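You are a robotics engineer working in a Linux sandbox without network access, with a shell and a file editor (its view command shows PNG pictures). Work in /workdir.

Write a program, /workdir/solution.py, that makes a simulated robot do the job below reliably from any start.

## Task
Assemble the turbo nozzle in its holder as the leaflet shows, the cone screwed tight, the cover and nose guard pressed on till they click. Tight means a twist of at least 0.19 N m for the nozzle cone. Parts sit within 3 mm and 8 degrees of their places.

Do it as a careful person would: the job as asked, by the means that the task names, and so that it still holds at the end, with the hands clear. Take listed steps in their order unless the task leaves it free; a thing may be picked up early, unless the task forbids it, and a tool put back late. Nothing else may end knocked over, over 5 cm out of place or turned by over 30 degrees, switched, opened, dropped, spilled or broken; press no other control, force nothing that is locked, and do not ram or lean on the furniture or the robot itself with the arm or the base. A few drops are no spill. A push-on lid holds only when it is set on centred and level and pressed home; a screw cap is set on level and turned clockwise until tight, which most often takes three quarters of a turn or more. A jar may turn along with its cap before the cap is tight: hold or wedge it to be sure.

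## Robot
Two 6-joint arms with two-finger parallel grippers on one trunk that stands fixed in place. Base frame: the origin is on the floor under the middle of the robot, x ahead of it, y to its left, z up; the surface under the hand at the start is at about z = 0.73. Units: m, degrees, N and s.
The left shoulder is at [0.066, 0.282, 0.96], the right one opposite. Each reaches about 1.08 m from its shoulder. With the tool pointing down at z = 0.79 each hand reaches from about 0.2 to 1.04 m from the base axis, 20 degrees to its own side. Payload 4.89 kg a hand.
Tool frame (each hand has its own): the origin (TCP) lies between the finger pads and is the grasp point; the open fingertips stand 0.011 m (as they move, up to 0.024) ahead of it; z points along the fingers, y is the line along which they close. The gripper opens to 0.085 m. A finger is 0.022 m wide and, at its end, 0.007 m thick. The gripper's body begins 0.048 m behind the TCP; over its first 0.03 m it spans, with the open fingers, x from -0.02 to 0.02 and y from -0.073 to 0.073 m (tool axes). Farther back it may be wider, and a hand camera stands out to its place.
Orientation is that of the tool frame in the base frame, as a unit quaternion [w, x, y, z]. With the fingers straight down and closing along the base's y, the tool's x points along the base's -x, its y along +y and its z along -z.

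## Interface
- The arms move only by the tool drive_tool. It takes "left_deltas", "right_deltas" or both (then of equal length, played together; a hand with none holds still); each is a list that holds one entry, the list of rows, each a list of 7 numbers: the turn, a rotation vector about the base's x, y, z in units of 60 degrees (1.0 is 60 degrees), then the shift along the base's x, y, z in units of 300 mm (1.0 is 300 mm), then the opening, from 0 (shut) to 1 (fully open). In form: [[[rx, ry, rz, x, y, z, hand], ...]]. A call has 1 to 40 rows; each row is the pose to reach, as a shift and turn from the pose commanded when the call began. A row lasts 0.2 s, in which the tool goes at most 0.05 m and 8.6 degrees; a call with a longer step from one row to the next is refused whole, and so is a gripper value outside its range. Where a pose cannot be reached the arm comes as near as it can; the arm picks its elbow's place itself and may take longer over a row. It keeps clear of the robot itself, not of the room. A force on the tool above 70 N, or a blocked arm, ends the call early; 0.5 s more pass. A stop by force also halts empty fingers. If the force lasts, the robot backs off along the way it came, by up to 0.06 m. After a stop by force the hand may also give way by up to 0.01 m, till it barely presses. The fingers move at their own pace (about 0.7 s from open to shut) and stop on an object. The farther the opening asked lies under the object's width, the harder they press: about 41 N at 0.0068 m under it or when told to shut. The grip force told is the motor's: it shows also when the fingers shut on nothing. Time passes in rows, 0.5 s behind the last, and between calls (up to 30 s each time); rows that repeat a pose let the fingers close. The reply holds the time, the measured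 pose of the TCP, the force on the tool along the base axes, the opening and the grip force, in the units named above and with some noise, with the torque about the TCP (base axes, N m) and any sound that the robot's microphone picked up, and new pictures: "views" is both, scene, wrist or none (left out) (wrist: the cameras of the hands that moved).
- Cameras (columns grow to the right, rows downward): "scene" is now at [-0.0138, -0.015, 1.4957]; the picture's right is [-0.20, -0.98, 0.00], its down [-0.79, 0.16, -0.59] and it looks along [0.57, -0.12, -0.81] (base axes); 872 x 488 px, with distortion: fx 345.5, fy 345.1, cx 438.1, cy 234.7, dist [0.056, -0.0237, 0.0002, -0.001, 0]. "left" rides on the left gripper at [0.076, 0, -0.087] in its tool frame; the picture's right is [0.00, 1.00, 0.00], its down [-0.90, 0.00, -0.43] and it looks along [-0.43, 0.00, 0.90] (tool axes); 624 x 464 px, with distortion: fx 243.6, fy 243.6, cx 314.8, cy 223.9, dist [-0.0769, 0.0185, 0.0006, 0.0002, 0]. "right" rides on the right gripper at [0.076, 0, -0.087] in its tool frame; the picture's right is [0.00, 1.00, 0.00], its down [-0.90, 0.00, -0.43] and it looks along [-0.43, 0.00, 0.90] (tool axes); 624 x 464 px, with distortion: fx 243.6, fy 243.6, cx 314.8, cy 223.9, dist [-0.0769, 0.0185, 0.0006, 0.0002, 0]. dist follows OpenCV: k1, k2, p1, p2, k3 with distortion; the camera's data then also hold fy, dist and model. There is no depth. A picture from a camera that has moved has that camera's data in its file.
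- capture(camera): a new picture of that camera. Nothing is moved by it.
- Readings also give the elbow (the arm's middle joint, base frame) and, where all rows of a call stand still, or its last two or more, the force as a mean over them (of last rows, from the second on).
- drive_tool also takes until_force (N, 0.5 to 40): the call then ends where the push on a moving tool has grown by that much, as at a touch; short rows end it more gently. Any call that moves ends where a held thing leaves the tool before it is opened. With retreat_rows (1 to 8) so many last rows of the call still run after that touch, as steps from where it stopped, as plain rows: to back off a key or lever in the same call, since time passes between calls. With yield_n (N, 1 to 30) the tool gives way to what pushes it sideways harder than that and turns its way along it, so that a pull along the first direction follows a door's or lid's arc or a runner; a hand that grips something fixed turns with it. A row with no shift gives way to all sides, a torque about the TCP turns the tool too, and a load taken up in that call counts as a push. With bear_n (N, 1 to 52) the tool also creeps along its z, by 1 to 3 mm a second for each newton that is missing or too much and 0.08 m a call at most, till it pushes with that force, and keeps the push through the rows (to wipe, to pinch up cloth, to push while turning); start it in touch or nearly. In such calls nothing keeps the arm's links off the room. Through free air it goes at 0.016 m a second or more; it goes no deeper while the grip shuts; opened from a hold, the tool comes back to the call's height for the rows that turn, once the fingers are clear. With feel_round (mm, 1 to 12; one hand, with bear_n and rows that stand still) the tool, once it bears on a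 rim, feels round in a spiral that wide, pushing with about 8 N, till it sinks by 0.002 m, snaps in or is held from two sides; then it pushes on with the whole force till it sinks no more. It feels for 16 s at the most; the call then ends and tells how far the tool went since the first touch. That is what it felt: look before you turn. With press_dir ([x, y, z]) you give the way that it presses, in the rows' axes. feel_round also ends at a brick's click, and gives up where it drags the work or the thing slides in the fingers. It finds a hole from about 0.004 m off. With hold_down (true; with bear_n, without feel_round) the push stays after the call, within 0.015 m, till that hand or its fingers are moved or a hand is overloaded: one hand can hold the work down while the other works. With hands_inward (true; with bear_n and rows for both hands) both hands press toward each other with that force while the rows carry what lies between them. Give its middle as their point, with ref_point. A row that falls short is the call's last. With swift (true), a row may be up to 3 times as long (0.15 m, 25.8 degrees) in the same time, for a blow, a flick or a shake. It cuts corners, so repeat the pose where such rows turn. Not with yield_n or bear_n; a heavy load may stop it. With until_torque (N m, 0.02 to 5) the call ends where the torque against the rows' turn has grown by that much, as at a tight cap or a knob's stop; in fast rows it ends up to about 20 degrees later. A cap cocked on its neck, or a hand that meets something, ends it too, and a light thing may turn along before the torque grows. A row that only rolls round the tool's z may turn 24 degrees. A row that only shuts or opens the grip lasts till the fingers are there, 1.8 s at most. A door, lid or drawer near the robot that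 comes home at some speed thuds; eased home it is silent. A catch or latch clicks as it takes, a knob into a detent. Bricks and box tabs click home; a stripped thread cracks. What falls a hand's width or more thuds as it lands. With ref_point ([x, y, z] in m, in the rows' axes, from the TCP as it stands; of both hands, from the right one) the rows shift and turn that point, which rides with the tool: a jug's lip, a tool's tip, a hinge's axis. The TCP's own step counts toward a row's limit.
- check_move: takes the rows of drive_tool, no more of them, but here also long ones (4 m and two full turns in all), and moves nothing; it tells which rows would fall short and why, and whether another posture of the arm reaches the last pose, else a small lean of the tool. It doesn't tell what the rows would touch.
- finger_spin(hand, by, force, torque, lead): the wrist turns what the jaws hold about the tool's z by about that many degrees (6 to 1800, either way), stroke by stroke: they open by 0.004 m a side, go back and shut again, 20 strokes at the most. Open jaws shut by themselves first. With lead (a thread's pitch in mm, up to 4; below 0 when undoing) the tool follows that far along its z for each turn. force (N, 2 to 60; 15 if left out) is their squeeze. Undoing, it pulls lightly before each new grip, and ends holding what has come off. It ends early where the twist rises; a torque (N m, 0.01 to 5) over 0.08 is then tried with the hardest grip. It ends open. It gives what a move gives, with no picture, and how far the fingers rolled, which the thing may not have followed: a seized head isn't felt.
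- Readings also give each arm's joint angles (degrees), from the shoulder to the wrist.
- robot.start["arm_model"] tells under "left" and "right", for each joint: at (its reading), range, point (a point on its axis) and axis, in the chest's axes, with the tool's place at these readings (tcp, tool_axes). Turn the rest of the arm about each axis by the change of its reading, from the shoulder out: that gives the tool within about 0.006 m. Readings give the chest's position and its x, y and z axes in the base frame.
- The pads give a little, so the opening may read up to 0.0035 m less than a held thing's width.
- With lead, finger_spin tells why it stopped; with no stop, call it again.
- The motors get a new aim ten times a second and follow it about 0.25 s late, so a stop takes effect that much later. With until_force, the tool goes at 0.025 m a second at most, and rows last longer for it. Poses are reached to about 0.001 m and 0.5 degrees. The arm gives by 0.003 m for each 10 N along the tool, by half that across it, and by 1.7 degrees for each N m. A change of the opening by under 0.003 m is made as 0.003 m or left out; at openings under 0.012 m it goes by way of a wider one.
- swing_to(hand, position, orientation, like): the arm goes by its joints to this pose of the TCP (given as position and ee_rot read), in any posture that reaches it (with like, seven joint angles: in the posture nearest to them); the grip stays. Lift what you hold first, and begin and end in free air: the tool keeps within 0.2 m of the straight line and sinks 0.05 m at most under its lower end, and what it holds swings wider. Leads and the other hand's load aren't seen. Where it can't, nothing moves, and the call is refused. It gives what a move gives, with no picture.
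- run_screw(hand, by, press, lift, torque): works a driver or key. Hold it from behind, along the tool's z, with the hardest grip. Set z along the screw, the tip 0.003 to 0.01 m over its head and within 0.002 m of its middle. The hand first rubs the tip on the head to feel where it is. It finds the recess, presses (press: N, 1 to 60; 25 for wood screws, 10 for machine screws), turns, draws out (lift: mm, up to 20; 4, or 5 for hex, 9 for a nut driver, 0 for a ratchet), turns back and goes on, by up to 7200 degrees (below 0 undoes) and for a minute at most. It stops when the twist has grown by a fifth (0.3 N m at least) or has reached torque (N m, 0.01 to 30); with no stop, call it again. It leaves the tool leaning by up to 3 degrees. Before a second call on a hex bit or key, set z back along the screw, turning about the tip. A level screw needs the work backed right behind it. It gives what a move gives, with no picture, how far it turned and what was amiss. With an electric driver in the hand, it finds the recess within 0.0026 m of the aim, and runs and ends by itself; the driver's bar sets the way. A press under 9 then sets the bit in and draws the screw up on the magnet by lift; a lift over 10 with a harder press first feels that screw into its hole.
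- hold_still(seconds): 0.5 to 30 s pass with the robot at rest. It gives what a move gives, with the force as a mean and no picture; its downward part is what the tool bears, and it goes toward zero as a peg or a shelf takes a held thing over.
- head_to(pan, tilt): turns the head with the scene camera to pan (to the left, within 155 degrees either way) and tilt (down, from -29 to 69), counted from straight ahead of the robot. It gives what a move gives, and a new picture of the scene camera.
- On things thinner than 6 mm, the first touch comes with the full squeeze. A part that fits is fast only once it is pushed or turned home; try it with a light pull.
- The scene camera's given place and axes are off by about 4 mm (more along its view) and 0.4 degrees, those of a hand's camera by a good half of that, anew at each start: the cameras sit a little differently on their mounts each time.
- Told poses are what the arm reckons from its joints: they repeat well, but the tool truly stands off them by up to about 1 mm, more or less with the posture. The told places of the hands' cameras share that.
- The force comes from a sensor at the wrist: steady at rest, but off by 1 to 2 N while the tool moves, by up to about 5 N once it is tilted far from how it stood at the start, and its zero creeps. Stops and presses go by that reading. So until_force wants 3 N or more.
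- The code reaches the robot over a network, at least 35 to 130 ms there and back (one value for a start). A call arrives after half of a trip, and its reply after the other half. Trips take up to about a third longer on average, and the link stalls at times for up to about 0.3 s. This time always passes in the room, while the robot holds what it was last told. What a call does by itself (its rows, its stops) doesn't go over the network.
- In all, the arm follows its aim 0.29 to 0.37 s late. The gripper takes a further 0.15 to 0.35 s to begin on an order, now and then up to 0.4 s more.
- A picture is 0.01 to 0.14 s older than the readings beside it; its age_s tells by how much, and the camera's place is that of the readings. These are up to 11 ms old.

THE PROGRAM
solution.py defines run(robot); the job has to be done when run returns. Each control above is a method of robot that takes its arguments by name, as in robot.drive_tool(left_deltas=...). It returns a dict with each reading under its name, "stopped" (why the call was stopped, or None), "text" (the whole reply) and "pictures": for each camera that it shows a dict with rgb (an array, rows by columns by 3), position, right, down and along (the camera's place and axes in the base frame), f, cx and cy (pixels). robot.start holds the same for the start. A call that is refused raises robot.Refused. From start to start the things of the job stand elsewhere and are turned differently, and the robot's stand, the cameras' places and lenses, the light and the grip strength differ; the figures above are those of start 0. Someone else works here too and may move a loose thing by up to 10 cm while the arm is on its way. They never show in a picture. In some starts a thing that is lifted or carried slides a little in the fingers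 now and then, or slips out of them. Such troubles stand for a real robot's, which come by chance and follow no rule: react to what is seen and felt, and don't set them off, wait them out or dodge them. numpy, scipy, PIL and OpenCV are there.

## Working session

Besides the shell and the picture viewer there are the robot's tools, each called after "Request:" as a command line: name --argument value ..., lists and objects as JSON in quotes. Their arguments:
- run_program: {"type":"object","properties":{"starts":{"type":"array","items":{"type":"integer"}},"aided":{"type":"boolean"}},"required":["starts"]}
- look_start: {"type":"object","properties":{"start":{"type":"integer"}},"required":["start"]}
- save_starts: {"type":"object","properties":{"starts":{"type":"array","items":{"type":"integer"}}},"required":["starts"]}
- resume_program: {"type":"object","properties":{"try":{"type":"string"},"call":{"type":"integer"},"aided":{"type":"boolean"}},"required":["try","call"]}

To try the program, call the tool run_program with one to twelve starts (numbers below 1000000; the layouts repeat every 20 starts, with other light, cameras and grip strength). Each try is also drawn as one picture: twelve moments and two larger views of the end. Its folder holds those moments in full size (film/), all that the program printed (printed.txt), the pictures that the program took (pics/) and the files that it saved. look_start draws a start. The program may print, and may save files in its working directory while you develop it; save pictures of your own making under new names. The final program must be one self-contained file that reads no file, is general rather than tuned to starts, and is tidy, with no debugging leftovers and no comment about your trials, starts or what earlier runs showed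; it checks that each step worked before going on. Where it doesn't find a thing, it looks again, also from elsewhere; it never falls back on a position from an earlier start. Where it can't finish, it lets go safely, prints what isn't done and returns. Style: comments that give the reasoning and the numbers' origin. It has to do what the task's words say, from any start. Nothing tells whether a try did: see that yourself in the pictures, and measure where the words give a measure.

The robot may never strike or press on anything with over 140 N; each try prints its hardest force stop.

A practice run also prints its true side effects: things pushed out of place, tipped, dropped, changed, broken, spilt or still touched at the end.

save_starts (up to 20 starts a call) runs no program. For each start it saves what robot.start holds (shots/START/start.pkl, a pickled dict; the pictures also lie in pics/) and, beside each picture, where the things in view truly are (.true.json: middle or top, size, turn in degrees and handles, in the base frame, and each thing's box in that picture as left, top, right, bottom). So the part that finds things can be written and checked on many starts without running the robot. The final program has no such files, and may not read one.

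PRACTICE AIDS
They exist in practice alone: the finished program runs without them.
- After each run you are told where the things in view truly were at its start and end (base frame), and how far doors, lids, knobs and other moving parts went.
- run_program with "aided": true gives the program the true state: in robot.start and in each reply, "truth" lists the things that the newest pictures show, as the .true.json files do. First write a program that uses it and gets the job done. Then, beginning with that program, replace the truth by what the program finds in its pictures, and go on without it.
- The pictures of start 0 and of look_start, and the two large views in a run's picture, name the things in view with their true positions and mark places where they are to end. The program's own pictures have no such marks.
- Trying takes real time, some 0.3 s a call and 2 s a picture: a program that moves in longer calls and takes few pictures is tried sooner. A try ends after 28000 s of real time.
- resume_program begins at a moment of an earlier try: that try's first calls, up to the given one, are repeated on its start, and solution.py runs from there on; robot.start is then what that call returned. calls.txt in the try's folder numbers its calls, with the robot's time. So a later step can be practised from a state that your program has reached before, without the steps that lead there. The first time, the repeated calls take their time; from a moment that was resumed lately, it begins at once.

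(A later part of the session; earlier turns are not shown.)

```bash
cd /workdir && wc -l src/*.py && cat build.sh devlog2.py && cat src/a_geom.py src/b_parts.py
```

```text
  159 src/a_geom.py
   48 src/b_parts.py
  199 src/c_sight.py
  151 src/d_hand.py
  111 src/e_bench.py
  400 src/f_job.py
 1068 total
cat src/a_geom.py src/b_parts.py src/c_sight.py src/d_hand.py src/e_bench.py "$@" > solution.py
# ---- development harness ----
import pickle as _pk
_NOTES=[]; _R=[None]
np.set_printoptions(precision=2,suppress=True,linewidth=250,legacy='1.25')
def note(*a): _NOTES.append('[%d] '%(len(_R[0].log)-1)+' '.join(('%.4g'%x if isinstance(x,(float,np.floating)) else str(x)) for x in a))
def truth(hand,part):
    t=[t for t in hand.reply.get('truth',[]) if t['name']==part.name]
    return 'T(%d %d %d t%d y%d)'%(*np.round(np.array(t[0]['centre'])*1e3),t[0]['tilt'],t[0]['yaw']) if t else ''
class _Log:
    def __init__(s,r): s._r=r; s.start=r.start; s.Refused=r.Refused; s.log=[('start',{},r.start)]
    def __getattr__(s,n):
        f=getattr(s._r,n)
        def g(**k):
            try: v=f(**k)
            except s.Refused as e:
                s.log.append((n,k,{'refused':str(e)})); raise
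            s.log.append((n,k,v))
            h=[l for l in v['text'].split('\n') if 'heard' in l]
            if h and 'snap' not in h[0]: note('SOUND',h)
            return v
        return g
_run0=run
def run(robot):
    r=_R[0]=_Log(robot)
    try: _run0(r)
    except Exception:
        import traceback; e=traceback.format_exc(); note(e); print('CRASH',e.strip().split('\n')[-1])
    finally:
        _pk.dump(r.log,open('log.pkl','wb')); open('notes.txt','w').write('\n'.join(_NOTES)+'\n')
import copy

import cv2
import numpy as np
from scipy.optimize import least_squares
from scipy.spatial import cKDTree
from scipy.spatial.transform import Rotation

MM = 0.001
UP = np.array([0.0, 0.0, 1.0])
BENCH = 0.73  # the bench top as the task gives it; each hand measures it again


class Mishap(Exception):
    """A step did not work; the job looks at how things stand and tries again."""


# ---------------------------------------------------------------- geometry

def turn(axis, degrees):
    return Rotation.from_rotvec(np.asarray(axis, float) * np.radians(degrees)).as_matrix()


def unit(v):
    return v / np.linalg.norm(v, axis=-1, keepdims=True)


def heading(degrees):
    return np.array([np.cos(np.radians(degrees)), np.sin(np.radians(degrees)), 0.0])


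def bearing(v):
    return np.degrees(np.arctan2(v[1], v[0]))


def wrap(degrees):
    return (degrees + 180.0) % 360.0 - 180.0


def angle(a, b):
    return np.degrees(np.arccos(np.clip(unit(a) @ unit(b), -1.0, 1.0)))


def apart(a, b):
    """Distance as seen from above."""
    return np.linalg.norm((np.asarray(a) - b)[..., :2], axis=-1)


def ramp(x, low, high):
    return np.clip((x - low) / (high - low), 0.0, 1.0)


def circle(count):
    a = np.linspace(0, 2 * np.pi, count, endpoint=False)
    return np.c_[np.cos(a), np.sin(a), np.zeros(count)]


class Pose:
    """Where a turned part is: the middle of its foot, and its axis from foot to top."""

    def __init__(self, foot, axis=UP):
        self.foot, self.axis = np.array(foot, float), np.array(axis, float)
        self.tilt = angle(self.axis, UP)
        across = unit(np.cross([0.0, 1.0, 0.0] if abs(axis[1]) < 0.9 else [1.0, 0.0, 0.0], axis))
        self.axes = np.c_[across, np.cross(axis, across), axis]

    def at(self, height):
        return self.foot + np.multiply.outer(height, self.axis)

    def moved(self, shift, rotation=np.eye(3), pivot=np.zeros(3)):
        return Pose(pivot + rotation @ (self.foot - pivot) + shift, rotation @ self.axis)


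class Solid:
    """A turned shape. section: its (radius, height) corners in mm, anticlockwise;
    paint: (colour, from, to) bands in mm; rests: the tilts at which it can lie on the bench."""

    CELL = 0.1 * MM

    def __init__(self, section, paint, rests=(0,)):
        self.section, self.paint, self.rests = np.array(section, float) * MM, paint, rests
        self.radius, self.height = self.section.max(0)
        self.steps = np.roll(self.section, -1, 0) - self.section
        self.normals = unit(np.c_[self.steps[:, 1], -self.steps[:, 0]])
        self.filled = np.zeros((int(self.height / self.CELL) + 5, int(self.radius / self.CELL) + 5), np.uint8)
        cv2.fillPoly(self.filled, [np.round(self.section / self.CELL + [0, 1]).astype(np.int32)], 1)

    def middle(self, pose):
        return pose.at(self.height / 2)

    def lowest(self, pose):
        t = np.radians(pose.tilt)
        return pose.foot[2] + (self.section @ [-np.sin(t), np.cos(t)]).min()

    def resting(self, spot, tilt=0, towards=0):
        """The pose in which it rests on a spot, its middle right above it."""
        axis = turn(heading(towards + 90), tilt) @ UP
        pose = Pose(spot - axis * self.height / 2, axis)
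        return pose.moved(UP * (spot[2] - self.lowest(pose)))

    def cloud(self, pose):
        """Points about 5 mm apart on its surface."""
        rings = [r * circle(int(2 * np.pi * r / (5 * MM)) + 1) + z * UP
                 for corner, step in zip(self.section, self.steps)
                 for r, z in np.linspace(corner, corner + step, int(np.linalg.norm(step) / (5 * MM)) + 1, False)]
        return pose.foot + np.vstack(rings) @ pose.axes.T

    def shows(self, points, outward, eye):
        """Which surface points (own axes) the solid does not screen from the eye."""
        reach = np.arange(0.6 * MM, np.hypot(2 * self.radius, self.height), 0.7 * MM)
        ray = (points + 0.2 * MM * outward)[:, None] + unit(eye - points)[:, None] * reach[:, None]
        col = np.minimum(np.hypot(ray[..., 0], ray[..., 1]) / self.CELL + 0.5, self.filled.shape[1] - 1)
        row = np.clip(ray[..., 2] / self.CELL + 1.5, 0, self.filled.shape[0] - 1)
        return ~self.filled[row.astype(int), col.astype(int)].any(1)

    def edges(self, pose, eye, spacing):
        """Points and tangents of the rims and flanks that show as edges from the eye."""
        eye = (eye - pose.foot) @ pose.axes
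        off, towards = np.hypot(eye[0], eye[1]), bearing(eye)
        points, tangents, outward = [], [], []
        for (r, z), step, before, after in zip(self.section, self.steps, np.roll(self.normals, 1, 0), self.normals):
            if r > 0 and before[0] * after[1] - before[1] * after[0] > 0:
                ring = circle(max(12, int(2 * np.pi * r / spacing)))
                facing = [n[0] * (ring @ eye - r) + n[1] * (eye[2] - z) > 0 for n in (before, after)]
                sharp = before @ after < 0.5  # a blunt corner shows only against what lies behind it
                ring = ring[(facing[0] | facing[1]) if sharp else (facing[0] ^ facing[1])]
                mid = unit(before + after)
                points.append(r * ring + z * UP)
                tangents.append(np.cross(UP, ring))
                outward.append(mid[0] * ring + mid[1] * UP)
            grazing = after[0] * r + after[1] * (z - eye[2])
            if r > 0 and after[0] > 0.1 and abs(grazing) < after[0] * off:
                count = max(1, int(np.linalg.norm(step) / spacing))
                along = (np.arange(count)[:, None] + 0.5) / count
                for side in (-1, 1):
                    spoke = np.array([heading(towards + side * np.degrees(np.arccos(grazing / (after[0] * off)))), UP])
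                    points.append(([r, z] + along * step) @ spoke)
                    tangents.append(np.tile(unit(step @ spoke), (count, 1)))
                    outward.append(np.tile(after @ spoke, (count, 1)))
        points, tangents, outward = map(np.vstack, (points, tangents, outward))
        seen = self.shows(points, outward, eye)
        return pose.foot + points[seen] @ pose.axes.T, tangents[seen] @ pose.axes.T

    def patches(self, pose, eye):
        """For each band of paint: its colour, points on it that the eye sees, and how large each looks."""
        eye = (eye - pose.foot) @ pose.axes
        ring, share = circle(12), np.array([0.15, 0.5, 0.85])[:, None, None]
        r, z = (self.section + share * self.steps).reshape(-1, 2).T[:, :, None, None]
        sideways, upward = np.tile(self.normals, (3, 1)).T[:, :, None, None]
        points, outward = r * ring + z * UP, sideways * ring + upward * UP
        area = np.tile(np.linalg.norm(self.steps, axis=1), 3)[:, None] * r[..., 0]
        size = area * (outward * unit(eye - points)).sum(-1)
        points, outward, size = points[size > 0], outward[size > 0], size[size > 0]
        seen = self.shows(points, outward, eye)
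        for colour, low, high in self.paint:
            band = seen & (points[:, 2] >= low * MM) & (points[:, 2] <= high * MM)
            if band.any():
                yield colour, pose.foot + points[band] @ pose.axes.T, size[band]


# ---------------------------------------------------------------- the parts

class Part(Solid):
    """A part of the kit. All in mm, measured with the hand cameras and by touch:
    width: across it where the jaws take it upright; bite: how far under its top the fingertips go then;
    waist: the height on it at which it is taken to be turned over;
    entry, home: the height of its foot over the bench where it first can meet the nozzle, and when seated;
    sure: the likeness from which a close look counts as having seen it, about 0.6 of the least it showed."""

    def __init__(self, name, fixing, width, bite, waist, entry, home, sure=0.33, **shape):
        super().__init__(**shape)
        self.name, self.fixing, self.sure = name, fixing, sure
        self.width, self.bite, self.waist, self.entry, self.home = np.array([width, bite, waist, entry, home]) * MM

    def girth(self, height):
        """Its greatest diameter under a pad (0.022 m wide) whose middle is at that height."""
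        rows = self.filled[max(0, int((height - 0.011) / self.CELL)):int((height + 0.011) / self.CELL)]
        return 2 * self.CELL * np.flatnonzero(rows.any(0)).max()


# Only what stands clear of the holder: the flange, the thread and the recess in it.
BODY = Solid([(0, 0), (16, 0), (21, 4), (16.2, 4), (16.2, 13), (15.5, 14), (13.5, 14), (13.5, 10), (0, 10)],
             [("yellow", 0, 14)])
FLANGE = 24.8 * MM  # the height of its underside over the bench

# In the leaflet's order.
PARTS = [
    Part("gauze filter", "drop", width=14, bite=7, waist=12, entry=38, home=22, rests=(0, 90, 180),
         section=[(0, 0), (6.9, 0), (6.9, 24), (0, 24)], paint=[("blue", 0, 2), ("blue", 20, 24)]),
    Part("swirl insert", "drop", width=26, bite=11, waist=11, entry=46, home=34, rests=(0, 90, 180),
         section=[(7.5, 0), (12.85, 0), (12.85, 16), (11.7, 16.5), (11.7, 22), (6.3, 22), (6.3, 16), (0, 16),
                  (0, 14), (7.5, 14)], paint=[("yellow", 0, 22)]),
    Part("rotor", "drop", width=16, bite=20, waist=17, entry=56, home=51, rests=(0, 90),
         section=[(0, 0), (6, 0), (6, 8.2), (7.8, 8.2), (7.8, 28.3), (3.55, 28.3), (3.55, 35.8), (0, 35.8)],
         paint=[("green", 8.2, 28.3)]),
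    Part("ceramic seat", "drop", width=16, bite=6.5, waist=2, entry=87, home=81, rests=(0, 90),
         section=[(3.7, 0), (7.9, 0), (7.9, 7.8), (3.7, 7.8)], paint=[("white", 0, 7.8)]),
    Part("nozzle cone", "screw", width=42, bite=52, waist=15, entry=89, home=29.5, sure=0.16, rests=(0, 102, 180),
         section=[(16.5, 0), (20.9, 0), (20.9, 27.7), (12.9, 58), (12.9, 66), (2.5, 66), (2.5, 62), (8.5, 62),
                  (16.5, 30)], paint=[("steel", 0, 66)]),
    Part("nozzle cover", "snap", width=18, bite=6, waist=12, entry=96, home=41.3, rests=(0, 102, 180),
         section=[(21.5, 0), (24.6, 0), (24.6, 18.3), (16.6, 49), (16.6, 57), (9.6, 57), (9.6, 64), (5, 64),
                  (5, 56), (13, 56), (21.5, 20)], paint=[("red", 0, 64)]),
    Part("nose guard", "snap", width=30, bite=9, waist=3, entry=106, home=99.1, rests=(0, 90),
         section=[(10.6, 0), (14.9, 0), (14.9, 11.6), (10.6, 11.6)], paint=[("black", 0, 11.6)]),
]
```

```bash
cd /workdir && cat src/c_sight.py
```

```text
# ---------------------------------------------------------------- seeing

def blur(image, sigma):
    return cv2.GaussianBlur(image, (0, 0), sigma)


def camera_axes(picture):
    return Rotation.from_matrix(np.c_[picture["right"], picture["down"], picture["along"]]).as_matrix()


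class View:
    """A picture with the place of its camera, and the maps of colour and of edges drawn from it."""

    def __init__(self, picture, eye, axes, free_rows=None):
        self.lens, self.eye, self.axes = picture, np.array(eye, float), axes
        rgb = picture["rgb"].astype(np.float32)
        self.free_rows = free_rows or len(rgb)
        self.floor = 0.0  # what lies lower than this is taken to be hidden
        # Brightness, red against green, and yellow against blue: an edge may show in any of them.
        opponents = np.array([[0.33, 0.5, 0.4], [0.34, -0.5, 0.4], [0.33, 0.0, -0.8]], np.float32)
        self.shades = blur(rgb @ opponents, 0.6)

        # In logarithms, a shadow or a dim camera changes neither a hue nor a contrast.
        logs = np.log(blur(rgb, 0.7) + 10)
        slope = [cv2.Sobel(logs @ opponents, cv2.CV_32F, dx, 1 - dx, scale=1 / 8) for dx in (1, 0)]
        doubled = ((slope[0] + 1j * slope[1]) ** 2).sum(2)  # doubling the angle drops an edge's sign
        doubled /= abs(doubled) + 0.02 ** 2  # 2 % a pixel is about the limit of the bench's own mottling
        self.grain = blur(np.dstack([doubled.real, doubled.imag]), 0.8)

        # Most of any picture is the grey bench, so its median gives the colour cast.
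        red, blue = (c - np.median(c) for c in (logs[..., 0] - logs[..., 1], logs[..., 2] - logs[..., 1]))
        grey = cv2.cvtColor(np.ascontiguousarray(picture["rgb"]), cv2.COLOR_RGB2GRAY)
        light = np.log((blur(grey.astype(np.float32), 0.7) + 10) / (cv2.medianBlur(grey, 91) + 10.0))
        plain = 1 - ramp(np.hypot(red, blue), 0.2, 0.35)
        # Each ramp ends at about the palest that the part was measured to look.
        self.colours = {
            "blue": ramp(blue - red, 0.25, 0.5),
            "green": ramp(-np.maximum(red, blue), 0.08, 0.22),
            "red": ramp(red + blue, 0.4, 0.7),
            "yellow": ramp(-blue, 0.4, 0.8),
            "white": plain * ramp(light, 0.08, 0.3),
            "black": plain * ramp(-light, 0.4, 0.9),
            "steel": plain * ramp(blur(abs(doubled), 1.5), 0.25, 0.55),  # it has the bench's colour, but is busy
        }
        self.paper = logs[..., 2]  # in the blue channel, yellow tape is not bright

    def nudged(self, error):
        """The same picture, its camera shifted (m) and turned (rad) in its own axes."""
        view = copy.copy(self)
        view.eye = self.eye + self.axes @ error[:3]
        view.axes = self.axes @ Rotation.from_rotvec(error[3:]).as_matrix()
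        return view

    def project(self, points):
        """The pixel columns and rows of points."""
        local = (points - self.eye) @ self.axes
        depth = np.maximum(local[..., 2], MM)
        x, y, lens = local[..., 0] / depth, local[..., 1] / depth, self.lens
        k1, k2, p1, p2, k3 = lens["dist"]
        r2 = np.minimum(x * x + y * y, 3.5)  # beyond the picture's corners the polynomial folds back
        gain = 1 + r2 * (k1 + r2 * (k2 + r2 * k3))
        return np.stack([lens["f"] * (x * gain + 2 * p1 * x * y + p2 * (r2 + 2 * x * x)) + lens["cx"],
                         lens["fy"] * (y * gain + p1 * (r2 + 2 * y * y) + 2 * p2 * x * y) + lens["cy"]], -1)

    def covers(self, points):
        """Which points lie within the picture, clear of its border and of the fingers."""
        column, row = np.moveaxis(self.project(points), -1, 0)
        return (column > 8) & (column < self.grain.shape[1] - 8) & (row > 8) & (row < self.free_rows)

    def pixel(self, point):
        """The length that one pixel covers at a point."""
        return np.linalg.norm(point - self.eye) / self.lens["f"]

    @staticmethod
    def read(image, pixels, how=cv2.INTER_LINEAR):
        return cv2.remap(image.astype(np.float32, copy=False), pixels.astype(np.float32), None, how)

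    def outline(self, solid, pose):
        """The edges that a solid should show: points in space, their pixels, and the normals there."""
        points, tangents = solid.edges(pose, self.eye, 2 * self.pixel(pose.foot))
        points, tangents = points[points[:, 2] > self.floor], tangents[points[:, 2] > self.floor]
        pixels = self.project(points)
        along = unit(self.project(points + 0.1 * MM * tangents) - pixels)
        return points, pixels, np.c_[-along[:, 1], along[:, 0]]

    def likeness(self, solid, pose, shifts=np.zeros((1, 3))):
        """From 0 to 1, for each small shift of a pose: how much the picture looks like the solid there."""
        middle = solid.middle(pose)
        slide = (self.project(middle + shifts) - self.project(middle))[:, None]
        _, pixels, normals = self.outline(solid, pose)
        doubled = np.c_[normals[:, 0] ** 2 - normals[:, 1] ** 2, 2 * normals.prod(1)].astype(np.float32)
        aligned = np.einsum("spk,pk->sp", self.read(self.grain, pixels + slide), doubled)
        # The outline must be there on all four sides; a line or a corner of something else is on one or two.
        sides = np.maximum(unit(pixels - pixels.mean(0) + 1e-6) @ circle(4)[:, :2].T, 0) ** 2
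        edges = np.maximum(aligned @ (sides / sides.sum(0)), 0).prod(1) ** 0.25
        paint = area = 0.0
        for colour, points, size in solid.patches(pose, self.eye):
            size = size * (points[:, 2] > self.floor)
            paint = paint + self.read(self.colours[colour], self.project(points) + slide) @ size
            area += size.sum()
        # And its colour must end at the outline.
        outward = circle(16)[:, :2]
        around = pixels[(pixels @ outward.T).argmax(0)] + 5 * outward
        spill = self.read(self.colours[solid.paint[0][0]], around + slide).mean(1)
        return edges * np.sqrt(paint / area) * (1 - 0.5 * spill)

    def blank(self, points):
        """Takes what is already known out of the colour maps, so that it passes for nothing else."""
        hull = cv2.convexHull(self.project(points).astype(np.int32))
        for image in self.colours.values():
            cv2.fillPoly(image, [hull], 0)
            cv2.polylines(image, [hull], True, 0, 5)

    def nearest_edges(self, solid, pose, reach):
        """Points of a solid's outline, the edge pixel within reach of each, its normal and its weight."""
        points, pixels, normals = self.outline(solid, pose)
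        offsets = np.arange(-reach - 1, reach + 1.01, 0.25)
        strips = self.read(self.shades, pixels[:, None] + normals[:, None] * offsets[:, None], cv2.INTER_CUBIC)
        steep = np.linalg.norm(strips[:, 4:] - strips[:, :-4], axis=2)
        left, here, right, offsets = steep[:, :-2], steep[:, 1:-1], steep[:, 2:], offsets[3:-3]
        merit = np.sqrt(here) * ((here >= left) & (here > right)) * np.exp(-0.5 * (offsets / reach) ** 2)
        best = np.arange(len(points)), merit.argmax(1)
        vertex = 0.5 * (left - right)[best] / np.minimum((left - 2 * here + right)[best], -1e-6)
        found = pixels + normals * (offsets[best[1]] + 0.25 * np.clip(vertex, -1, 1))[:, None]
        return points, found, normals, np.minimum(here[best] / 15, 1) * (merit[best] > 0)


def match(solid, views, spot, reach):
    """The likeness, over all views, and the pose of the best way in which a solid could rest near a spot."""
    best = 0.0, solid.resting(spot)
    turns = 36 if solid.height > 0.05 else 16  # a longer thing needs finer steps for its ends to fit
    poses = [solid.resting(spot, tilt, towards) for tilt in solid.rests
             for towards in (np.arange(turns) * 360 / turns if 0 < tilt < 180 else [0])]
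    # A coarse round keeps the six best; a fine one draws them anew in the perspective of where they were found.
    for step in (1.6, 0.7):
        step *= min(view.pixel(spot) for view in views)
        ticks = np.arange(-int(reach / step), int(reach / step) + 1) * step
        shifts = np.stack(np.meshgrid(ticks, ticks, [0.0]), -1).reshape(-1, 3)
        scores = np.array([np.mean([view.likeness(solid, pose, shifts) for view in views], 0) for pose in poses])
        poses = [poses[i].moved(shifts[scores[i].argmax()]) for i in np.argsort(-scores.max(1))[:6]]
        best, reach = (scores.max(), poses[0]), 2 * step
    return best


def search(solid, views, level, plausible, count=6):
    """What the views show that may be this solid, resting at the given level: (merit, pose), the best first.
    plausible weighs places from 0 to 1."""
    cell = 3 * MM
    grid = np.stack(np.meshgrid(np.arange(0.15, 1.1, cell), np.arange(-0.65, 0.65, cell), [level]), -1)[:, :, 0]
    raised = grid + UP * min(1.4 * solid.radius, solid.height)
    covered = np.array([view.covers(raised) for view in views])
    colour = np.array([view.read(view.colours[solid.paint[0][0]], view.project(raised)) for view in views])
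    colour = (plausible(grid) * (colour * covered).sum(0) / (covered.sum(0) + 0.3)).astype(np.float32)
    size = 0.6 * solid.radius / cell
    blobs = blur(colour, size) - 0.7 * blur(colour, 2.5 * size)
    peaks = np.argwhere((blobs == cv2.dilate(blobs, np.ones((9, 9)))) & (blobs > max(0.02, 0.15 * blobs.max())))
    found = []
    for row, column in sorted(peaks, key=lambda peak: -blobs[tuple(peak)])[:count]:
        seeing = [view for view, covers in zip(views, covered) if covers[row, column]]
        if seeing:
            score, pose = match(solid, seeing[:3], grid[row, column], max(solid.height / 2, solid.radius) + 3 * MM)
            found.append((score * plausible(solid.middle(pose)), pose))
    return sorted(found, key=lambda each: -each[0])


def refine(solid, pose, views, play, axes=np.eye(3), mount=False):
    """Fits a pose to the edges in the views. play: how far it may well shift (mm) and turn (degrees) along and
    about the given axes. With mount, the camera's error on the hand is fitted too. Gives pose and that error."""
    # The task gives the error of a hand camera as about 2 mm and 0.25 degrees.
    scale = np.r_[play, np.array([2, 2, 2, 0.3, 0.3, 0.3]) * mount] * np.tile(np.repeat([MM, np.pi / 180], 3), 2)
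    free, pivot = np.flatnonzero(scale), solid.middle(pose)

    def unpack(x):
        full = np.zeros(12)
        full[free] = x * scale[free]
        return axes @ full[:3], Rotation.from_rotvec(axes @ full[3:6]).as_matrix(), full[6:]

    def misfit(x):
        shift, rotation, nudge = unpack(x)
        gaps = [x]
        for view, (points, found, normals, weight) in zip(views, edges):
            drawn = view.nudged(nudge).project((points - pivot) @ rotation.T + pivot + shift)
            gap = ((drawn - found) * normals).sum(1)
            # Stray edges count less; and as neighbours err alike, a whole outline is worth some 40 points.
            gaps.append(gap / (1 + (4 * gap / reach) ** 2) ** 0.25 * weight * np.sqrt(40 / len(gap)) / 0.5)
        return np.concatenate(gaps)

    x = np.zeros(len(free))
    for reach in (5, 4, 3, 2, 1.5):  # pixels: a wide search draws the outline in, a narrow one keeps off its neighbours
        shift, rotation, nudge = unpack(x)
        edges = []
        for view in views:
            points, *rest = view.nudged(nudge).nearest_edges(solid, pose.moved(shift, rotation, pivot), reach)
            edges.append(((points - pivot - shift) @ rotation + pivot, *rest))
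        x = least_squares(misfit, x).x
    shift, rotation, nudge = unpack(x)
    return pose.moved(shift, rotation, pivot), nudge
```

```bash
cd /workdir && cat src/d_hand.py src/e_bench.py
```

```text
# ---------------------------------------------------------------- the hands

# The hand camera's place and axes in the tool frame, as the task gives them.
MOUNT_PLACE = np.array([0.0755, 0.0, -0.0875])
MOUNT_AXES = Rotation.from_euler("xyz", [-25.44, 0, 90], degrees=True).as_matrix()
FINGER_ROW = 240  # from this row down, a hand's picture may show its own fingers
FULL_OPEN = 0.085


def fingertip(opening):
    """How far the fingertips stand ahead of the TCP: the linkage draws them back as it opens."""
    return np.interp(opening, [0.025, 0.051, 0.07, FULL_OPEN], [0.024, 0.0209, 0.0165, 0.0108])


class Stance:
    """A pose of the tool. At yaw 0 and pitch 0 the fingers point down and the camera is on the robot's side.
    A positive pitch swings the fingers toward the camera's side, which puts the camera on top."""

    def __init__(self, point, yaw, pitch=0.0):
        self.point, self.yaw, self.pitch = np.array(point, float), yaw, pitch
        self.axes = turn(UP, yaw) @ turn([0, 1, 0], pitch) @ np.diag([-1.0, 1.0, -1.0])

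    def shifted(self, by):
        return Stance(self.point + by, self.yaw, self.pitch)

    def at_height(self, z):
        return self.shifted(UP * (z - self.point[2]))

    def turned(self, by):
        return Stance(self.point, self.yaw + by, self.pitch)

    def differs(self, other):
        return np.linalg.norm(other.point - self.point) > MM or abs(other.yaw - self.yaw) + abs(other.pitch - self.pitch) > 1

    def toward(self, other, share):
        return Stance(self.point + share * (other.point - self.point), self.yaw + share * (other.yaw - self.yaw),
                      self.pitch + share * (other.pitch - self.pitch))

    def carries(self, held):
        """The pose in the base frame of what has the given pose in the tool frame."""
        return held.moved(self.point, self.axes)

    def holds(self, pose):
        """The pose in the tool frame of what has the given pose in the base frame."""
        return pose.moved(-self.point, self.axes.T, self.point)


class Hand:
    def __init__(self, robot, side):
        self.robot, self.side = robot, side
        self.inward = 1 if side == "right" else -1
        self.shoulder = np.add(robot.start["arm_model"][side]["point"][0], robot.start["chest position"])
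        self.read(robot.start)
        self.aim = Stance(self.point, wrap(bearing(self.axes[:, 1]) - 90))  # the pose last commanded
        self.asked = min(self.opening, FULL_OPEN)
        self.mount_error = np.zeros(6)
        self.nozzle = None  # where the nozzle's axis meets the bench, as this arm reckons it
        self.part = self.held = None  # the part in the fingers, and its pose in the tool frame

    def read(self, reply):
        self.reply = reply
        self.point, self.force, self.torque, rotation, self.opening, self.squeeze = (
            np.array(reply[f"{self.side}_{name}"])
            for name in ("position", "force", "torque", "ee_rot", "opening", "grasp_force"))
        self.axes = Rotation.from_quat(np.roll(rotation, -1)).as_matrix()

    def stance(self, yaw=None):
        """The measured stance; its yaw is counted on from the commanded one, or the one given."""
        yaw = self.aim.yaw if yaw is None else yaw
        return Stance(self.point, yaw + wrap(bearing(self.axes[:, 1]) - 90 - yaw),
                      np.degrees(np.arctan2(-self.axes[2, 0], -self.axes[2, 2])))

    def heard(self):
        return " ".join(line for line in self.reply["text"].splitlines() if "heard" in line)

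    def view(self):
        """The picture that came with the last move."""
        picture = self.reply["pictures"][self.side]
        axes = camera_axes(picture)
        eye = self.point + axes @ MOUNT_AXES.T @ MOUNT_PLACE
        return View(picture, eye, axes, FINGER_ROW).nudged(self.mount_error)

    def move(self, goal=None, opening=None, step=0.045, degrees=8.0, look=False, settle=2, **stops):
        """Goes straight to a stance, in rows of the given size. Tells whether a touch or a twist ended the move."""
        start, goal = self.aim, goal or self.aim
        if opening is not None:
            self.asked = float(np.clip(opening, 0.0, FULL_OPEN))
        rows = max(np.linalg.norm(goal.point - start.point) / step,
                   np.hypot(goal.yaw - start.yaw, goal.pitch - start.pitch) / degrees)
        # Free moves begin and end softly, which takes half as many rows again; feeling moves keep their pace.
        shares = np.linspace(0, 1, int(rows * (1 if stops else 1.6)) + 2)[1:]
        shares = shares if stops else 0.5 - 0.5 * np.cos(np.pi * shares)
        path = [start.toward(goal, share) for share in shares] + [goal] * (0 if stops else settle)
        for first in range(0, len(path), 40):
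            if self.drive(path[first:first + 40], look and (stops or first + 40 >= len(path)), stops):
                return True
        return False

    def drive(self, path, look, stops):
        start, goal = self.aim, path[-1]
        rows = [[*Rotation.from_matrix(each.axes @ start.axes.T).as_rotvec(degrees=True) / 60,
                 *(each.point - start.point) / 0.3, self.asked / FULL_OPEN] for each in path]
        deltas = {f"{self.side}_deltas": [np.array(rows).tolist()]}
        self.read(self.robot.drive_tool(views="wrist" if look else "none", **deltas, **stops))
        stopped = self.reply["stopped"]
        if "out of reach" in self.reply["text"]:
            stopped, stops = "out of reach", {}
        if stopped or "bear_n" in stops:
            # The robot itself changed the commanded pose; go on from where the tool is.
            self.aim = self.stance((start.yaw + goal.yaw) / 2)
        elif np.linalg.norm(self.force) < 2.5 and len(path) > 4 and not stops:
            # In free air the tool scatters about the commanded pose, so the readings keep the reckoning of it true.
            self.aim = goal.shifted(0.3 * (self.point - goal.point))
        else:
            self.aim = goal
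        if stopped and "left the tool" in stopped:
            raise Mishap("it slipped out of the fingers")
        if stopped and not stops:
            raise Mishap(f"the {self.side} arm was stopped: {stopped}")
        return bool(stopped)

    def wrist(self, stance):
        """The three housings of the wrist, or None if the stance is out of reach. Lengths from arm_model:
        0.242 m from the TCP to the wrist, 0.1 m between its axes, 0.134 m aside, 0.817 m of arm."""
        last = stance.point - 0.242 * stance.axes[:, 2]
        out = last - self.shoulder
        azimuth = bearing(out) - self.inward * np.degrees(np.arcsin(min(1.0, 0.134 / np.hypot(*out[:2]))))
        aside = heading(azimuth + 90)
        ahead = unit(np.cross(stance.axes[:, 2], aside))
        middle = last - 0.1 * ahead
        first = middle - 0.134 * self.inward * aside
        roll = max(abs(stance.yaw - azimuth), angle(ahead, -stance.axes[:, 0]))  # its joint ends at 175 degrees
        if 0.25 < np.linalg.norm(first - self.shoulder) < 0.805 and roll < 165:
            return np.array([first, middle, last])
        return None

    def bubbles(self, stance, opening):
        """Spheres (x, y, z, radius) that enclose the hand and the wrist, or None if the stance is out of reach.
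        The first six are the fingers. Sizes from the task and from pictures of the hand."""
        wrist = self.wrist(stance)
        if wrist is None:
            return None
        half, tip = opening / 2 / MM, fingertip(opening) / MM
        side = np.array([(-6, half + 4, tip - 5, 7), (6, half + 4, tip - 5, 7), (0, half + 7, tip - 23, 13),
                         (0, half + 17, -22, 16), (0, 52, -58, 21), (0, 20, -62, 22), (76, 10, -94, 20)])
        rest = [(-40, 0, -95, 20), (45, 0, -105, 18), (0, 0, -112, 40), (0, 0, -155, 42), (0, 0, -195, 45)]
        local = np.vstack([np.hstack([side, side * [1, -1, 1, 1]]).reshape(-1, 4), rest]) * MM
        hand = np.c_[stance.point + local[:, :3] @ stance.axes.T, local[:, 3]]
        return np.vstack([hand, np.c_[wrist, np.full(3, 0.06)]])


# ---------------------------------------------------------------- the workplace

class Bench:
    """What is known to stand where, and how to get a hand past it."""

    MARGIN = 12 * MM  # kept to everything on the way: the errors of a far look, and the arm cutting corners

    def __init__(self, view, nozzle):
        self.nozzle = nozzle  # where the nozzle's axis meets the bench
        self.yaw, self.leaflet = self.find_leaflet(view, nozzle)
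        self.back, self.left = heading(self.yaw), heading(self.yaw + 90)
        self.loose = {}  # part: the pose in which it was last seen
        self.fitted = []

    @staticmethod
    def find_leaflet(view, nozzle):
        """The bearing and distance of the leaflet's foot: the nearest long, straight step from bench to paper."""
        depths, yaws = np.arange(0.04, 0.35, 3 * MM), np.arange(-70, 71)
        across = np.arange(-0.17, 0.17, 5 * MM)
        rises = []
        for yaw in yaws:
            points = nozzle + heading(yaw) * depths[:, None, None] + heading(yaw + 90) * across[:, None]
            strip = cv2.blur(view.read(view.paper, view.project(points)), (1, 3))
            rises.append(np.median(np.roll(strip, -2, 0) - np.roll(strip, 2, 0), axis=1)[2:-2])
        rises = np.array(rises, np.float32)
        lines = np.argwhere((rises == cv2.dilate(rises, np.ones((31, 9)))) & (rises >= 0.6 * rises.max()))
        yaw, depth = lines[lines[:, 1].argmin()]
        return float(yaws[yaw]), depths[2 + depth] - 8 * MM  # the paper's white begins a little above its foot

    def spot(self, back, left):
        return self.nozzle + back * self.back + left * self.left

    def plausible(self, spots):
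        """How well a loose part of this job may lie at spots: before the leaflet, and the nearer the better."""
        distance = apart(spots, self.nozzle)
        return ((spots - self.nozzle) @ self.back < self.leaflet) * (distance > 0.024) * (1 - ramp(distance, 0.27, 0.45))

    def stack(self, but=None):
        """Points on the nozzle as far as it is built."""
        return np.vstack([BODY.cloud(Pose(self.nozzle + FLANGE * UP))]
                         + [part.cloud(Pose(self.nozzle + part.home * UP)) for part in self.fitted if part is not but])

    def clutter(self, but=None, floor=0.0):
        """The points of everything on the bench that stand higher than the floor, but for one part."""
        # The holder, measured in the pictures: a plate of 100 by 70 mm with bolt heads, and a boss of 60 mm.
        plate = [self.spot(back, left) + 7 * MM * UP
                 for back in np.linspace(-0.035, 0.035, 11) for left in np.linspace(-0.05, 0.05, 15)]
        points = [plate, self.nozzle + 0.03 * circle(30) + 16 * MM * UP, self.stack(but)]
        points += [part.cloud(pose) for part, pose in self.loose.items() if part is not but]
        points = np.vstack(points)
        return cKDTree(points[points[:, 2] > floor])

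    def room(self, hand, stance, opening, clutter, load=None, landing=False):
        """The least gap between the hand, with its load, and anything else; -1 where the stance is out of reach.
        When landing, fingers and load may touch the bench top, and the rest may come near it, as it is well known."""
        bubbles = hand.bubbles(stance, opening)
        if bubbles is None:
            return -1.0
        if load is not None:
            bubbles = np.vstack([bubbles, np.c_[stance.point + load @ stance.axes.T, np.zeros(len(load))]])
        centres, radii = bubbles[:, :3], bubbles[:, 3]
        back, left, up = ((centres - self.nozzle) @ np.c_[self.back, self.left, UP]).T
        # The leaflet leans back by 27 degrees, and the wall stands at least 0.19 m behind its foot.
        paper = np.minimum((self.leaflet - back) * 0.89 + up * 0.45, self.leaflet + 0.19 - back)
        # Farther to the side than this job's parts lie, the things of other jobs stand, up to 0.08 m tall.
        ground = up - 0.08 * ramp(abs(left), 0.25, 0.37)
        ground[:6] = up[:6]
        if landing:
            ground = np.where(radii < 0.014, np.inf, ground + 6 * MM)
        return (np.minimum(np.minimum(paper, ground), clutter.query(centres)[0]) - radii).min()

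    def route(self, hand, goal, opening):
        """Stances that lead to the goal: up, across with the fingers down, and down, no higher than needs be."""
        clutter = self.clutter(but=hand.part)
        load = hand.part.cloud(hand.held) if hand.part else None
        best = 0.0, None
        for level in np.arange(min(hand.aim.point[2], goal.point[2]), BENCH + 0.3, 0.01):
            first, last = (each.at_height(max(level, each.point[2])) for each in (hand.aim, goal))
            way = [first, Stance(first.point, first.yaw), Stance(last.point, last.yaw), last]
            room = self.MARGIN
            for a, b in zip(way, way[1:]):
                count = 2 + int(np.linalg.norm(b.point - a.point) / 0.015 + np.hypot(b.yaw - a.yaw, b.pitch - a.pitch) / 10)
                for share in np.linspace(0, 1, count):
                    if room > best[0]:
                        room = min(room, self.room(hand, a.toward(b, share), opening, clutter, load))
            if room > best[0]:
                best = room, way + [goal]
            if room >= self.MARGIN:
                break
        if best[1] is None:
            raise Mishap(f"there is no clear way for the {hand.side} hand")
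        return best[1]

    def travel(self, hand, goal, opening=None, look=False):
        """Takes a hand to a stance. The fingers go to the new opening once they are up."""
        width = hand.opening if opening is None else max(opening, hand.opening)
        *way, goal = self.route(hand, goal, width)
        for i, stance in enumerate(way):
            if hand.aim.differs(stance) and stance.differs(goal):
                hand.move(stance, opening if i else None, settle=0)
        hand.move(goal, opening, look=look)

    def perch(self, hand, stance, opening):
        """The stance, raised as far as it takes to be clear of everything; None where it is out of reach."""
        clutter = self.clutter()
        for rise in np.arange(0, 0.15, 0.01):
            if self.room(hand, stance.shifted(rise * UP), opening, clutter) >= self.MARGIN:
                return stance.shifted(rise * UP)
        return None
```

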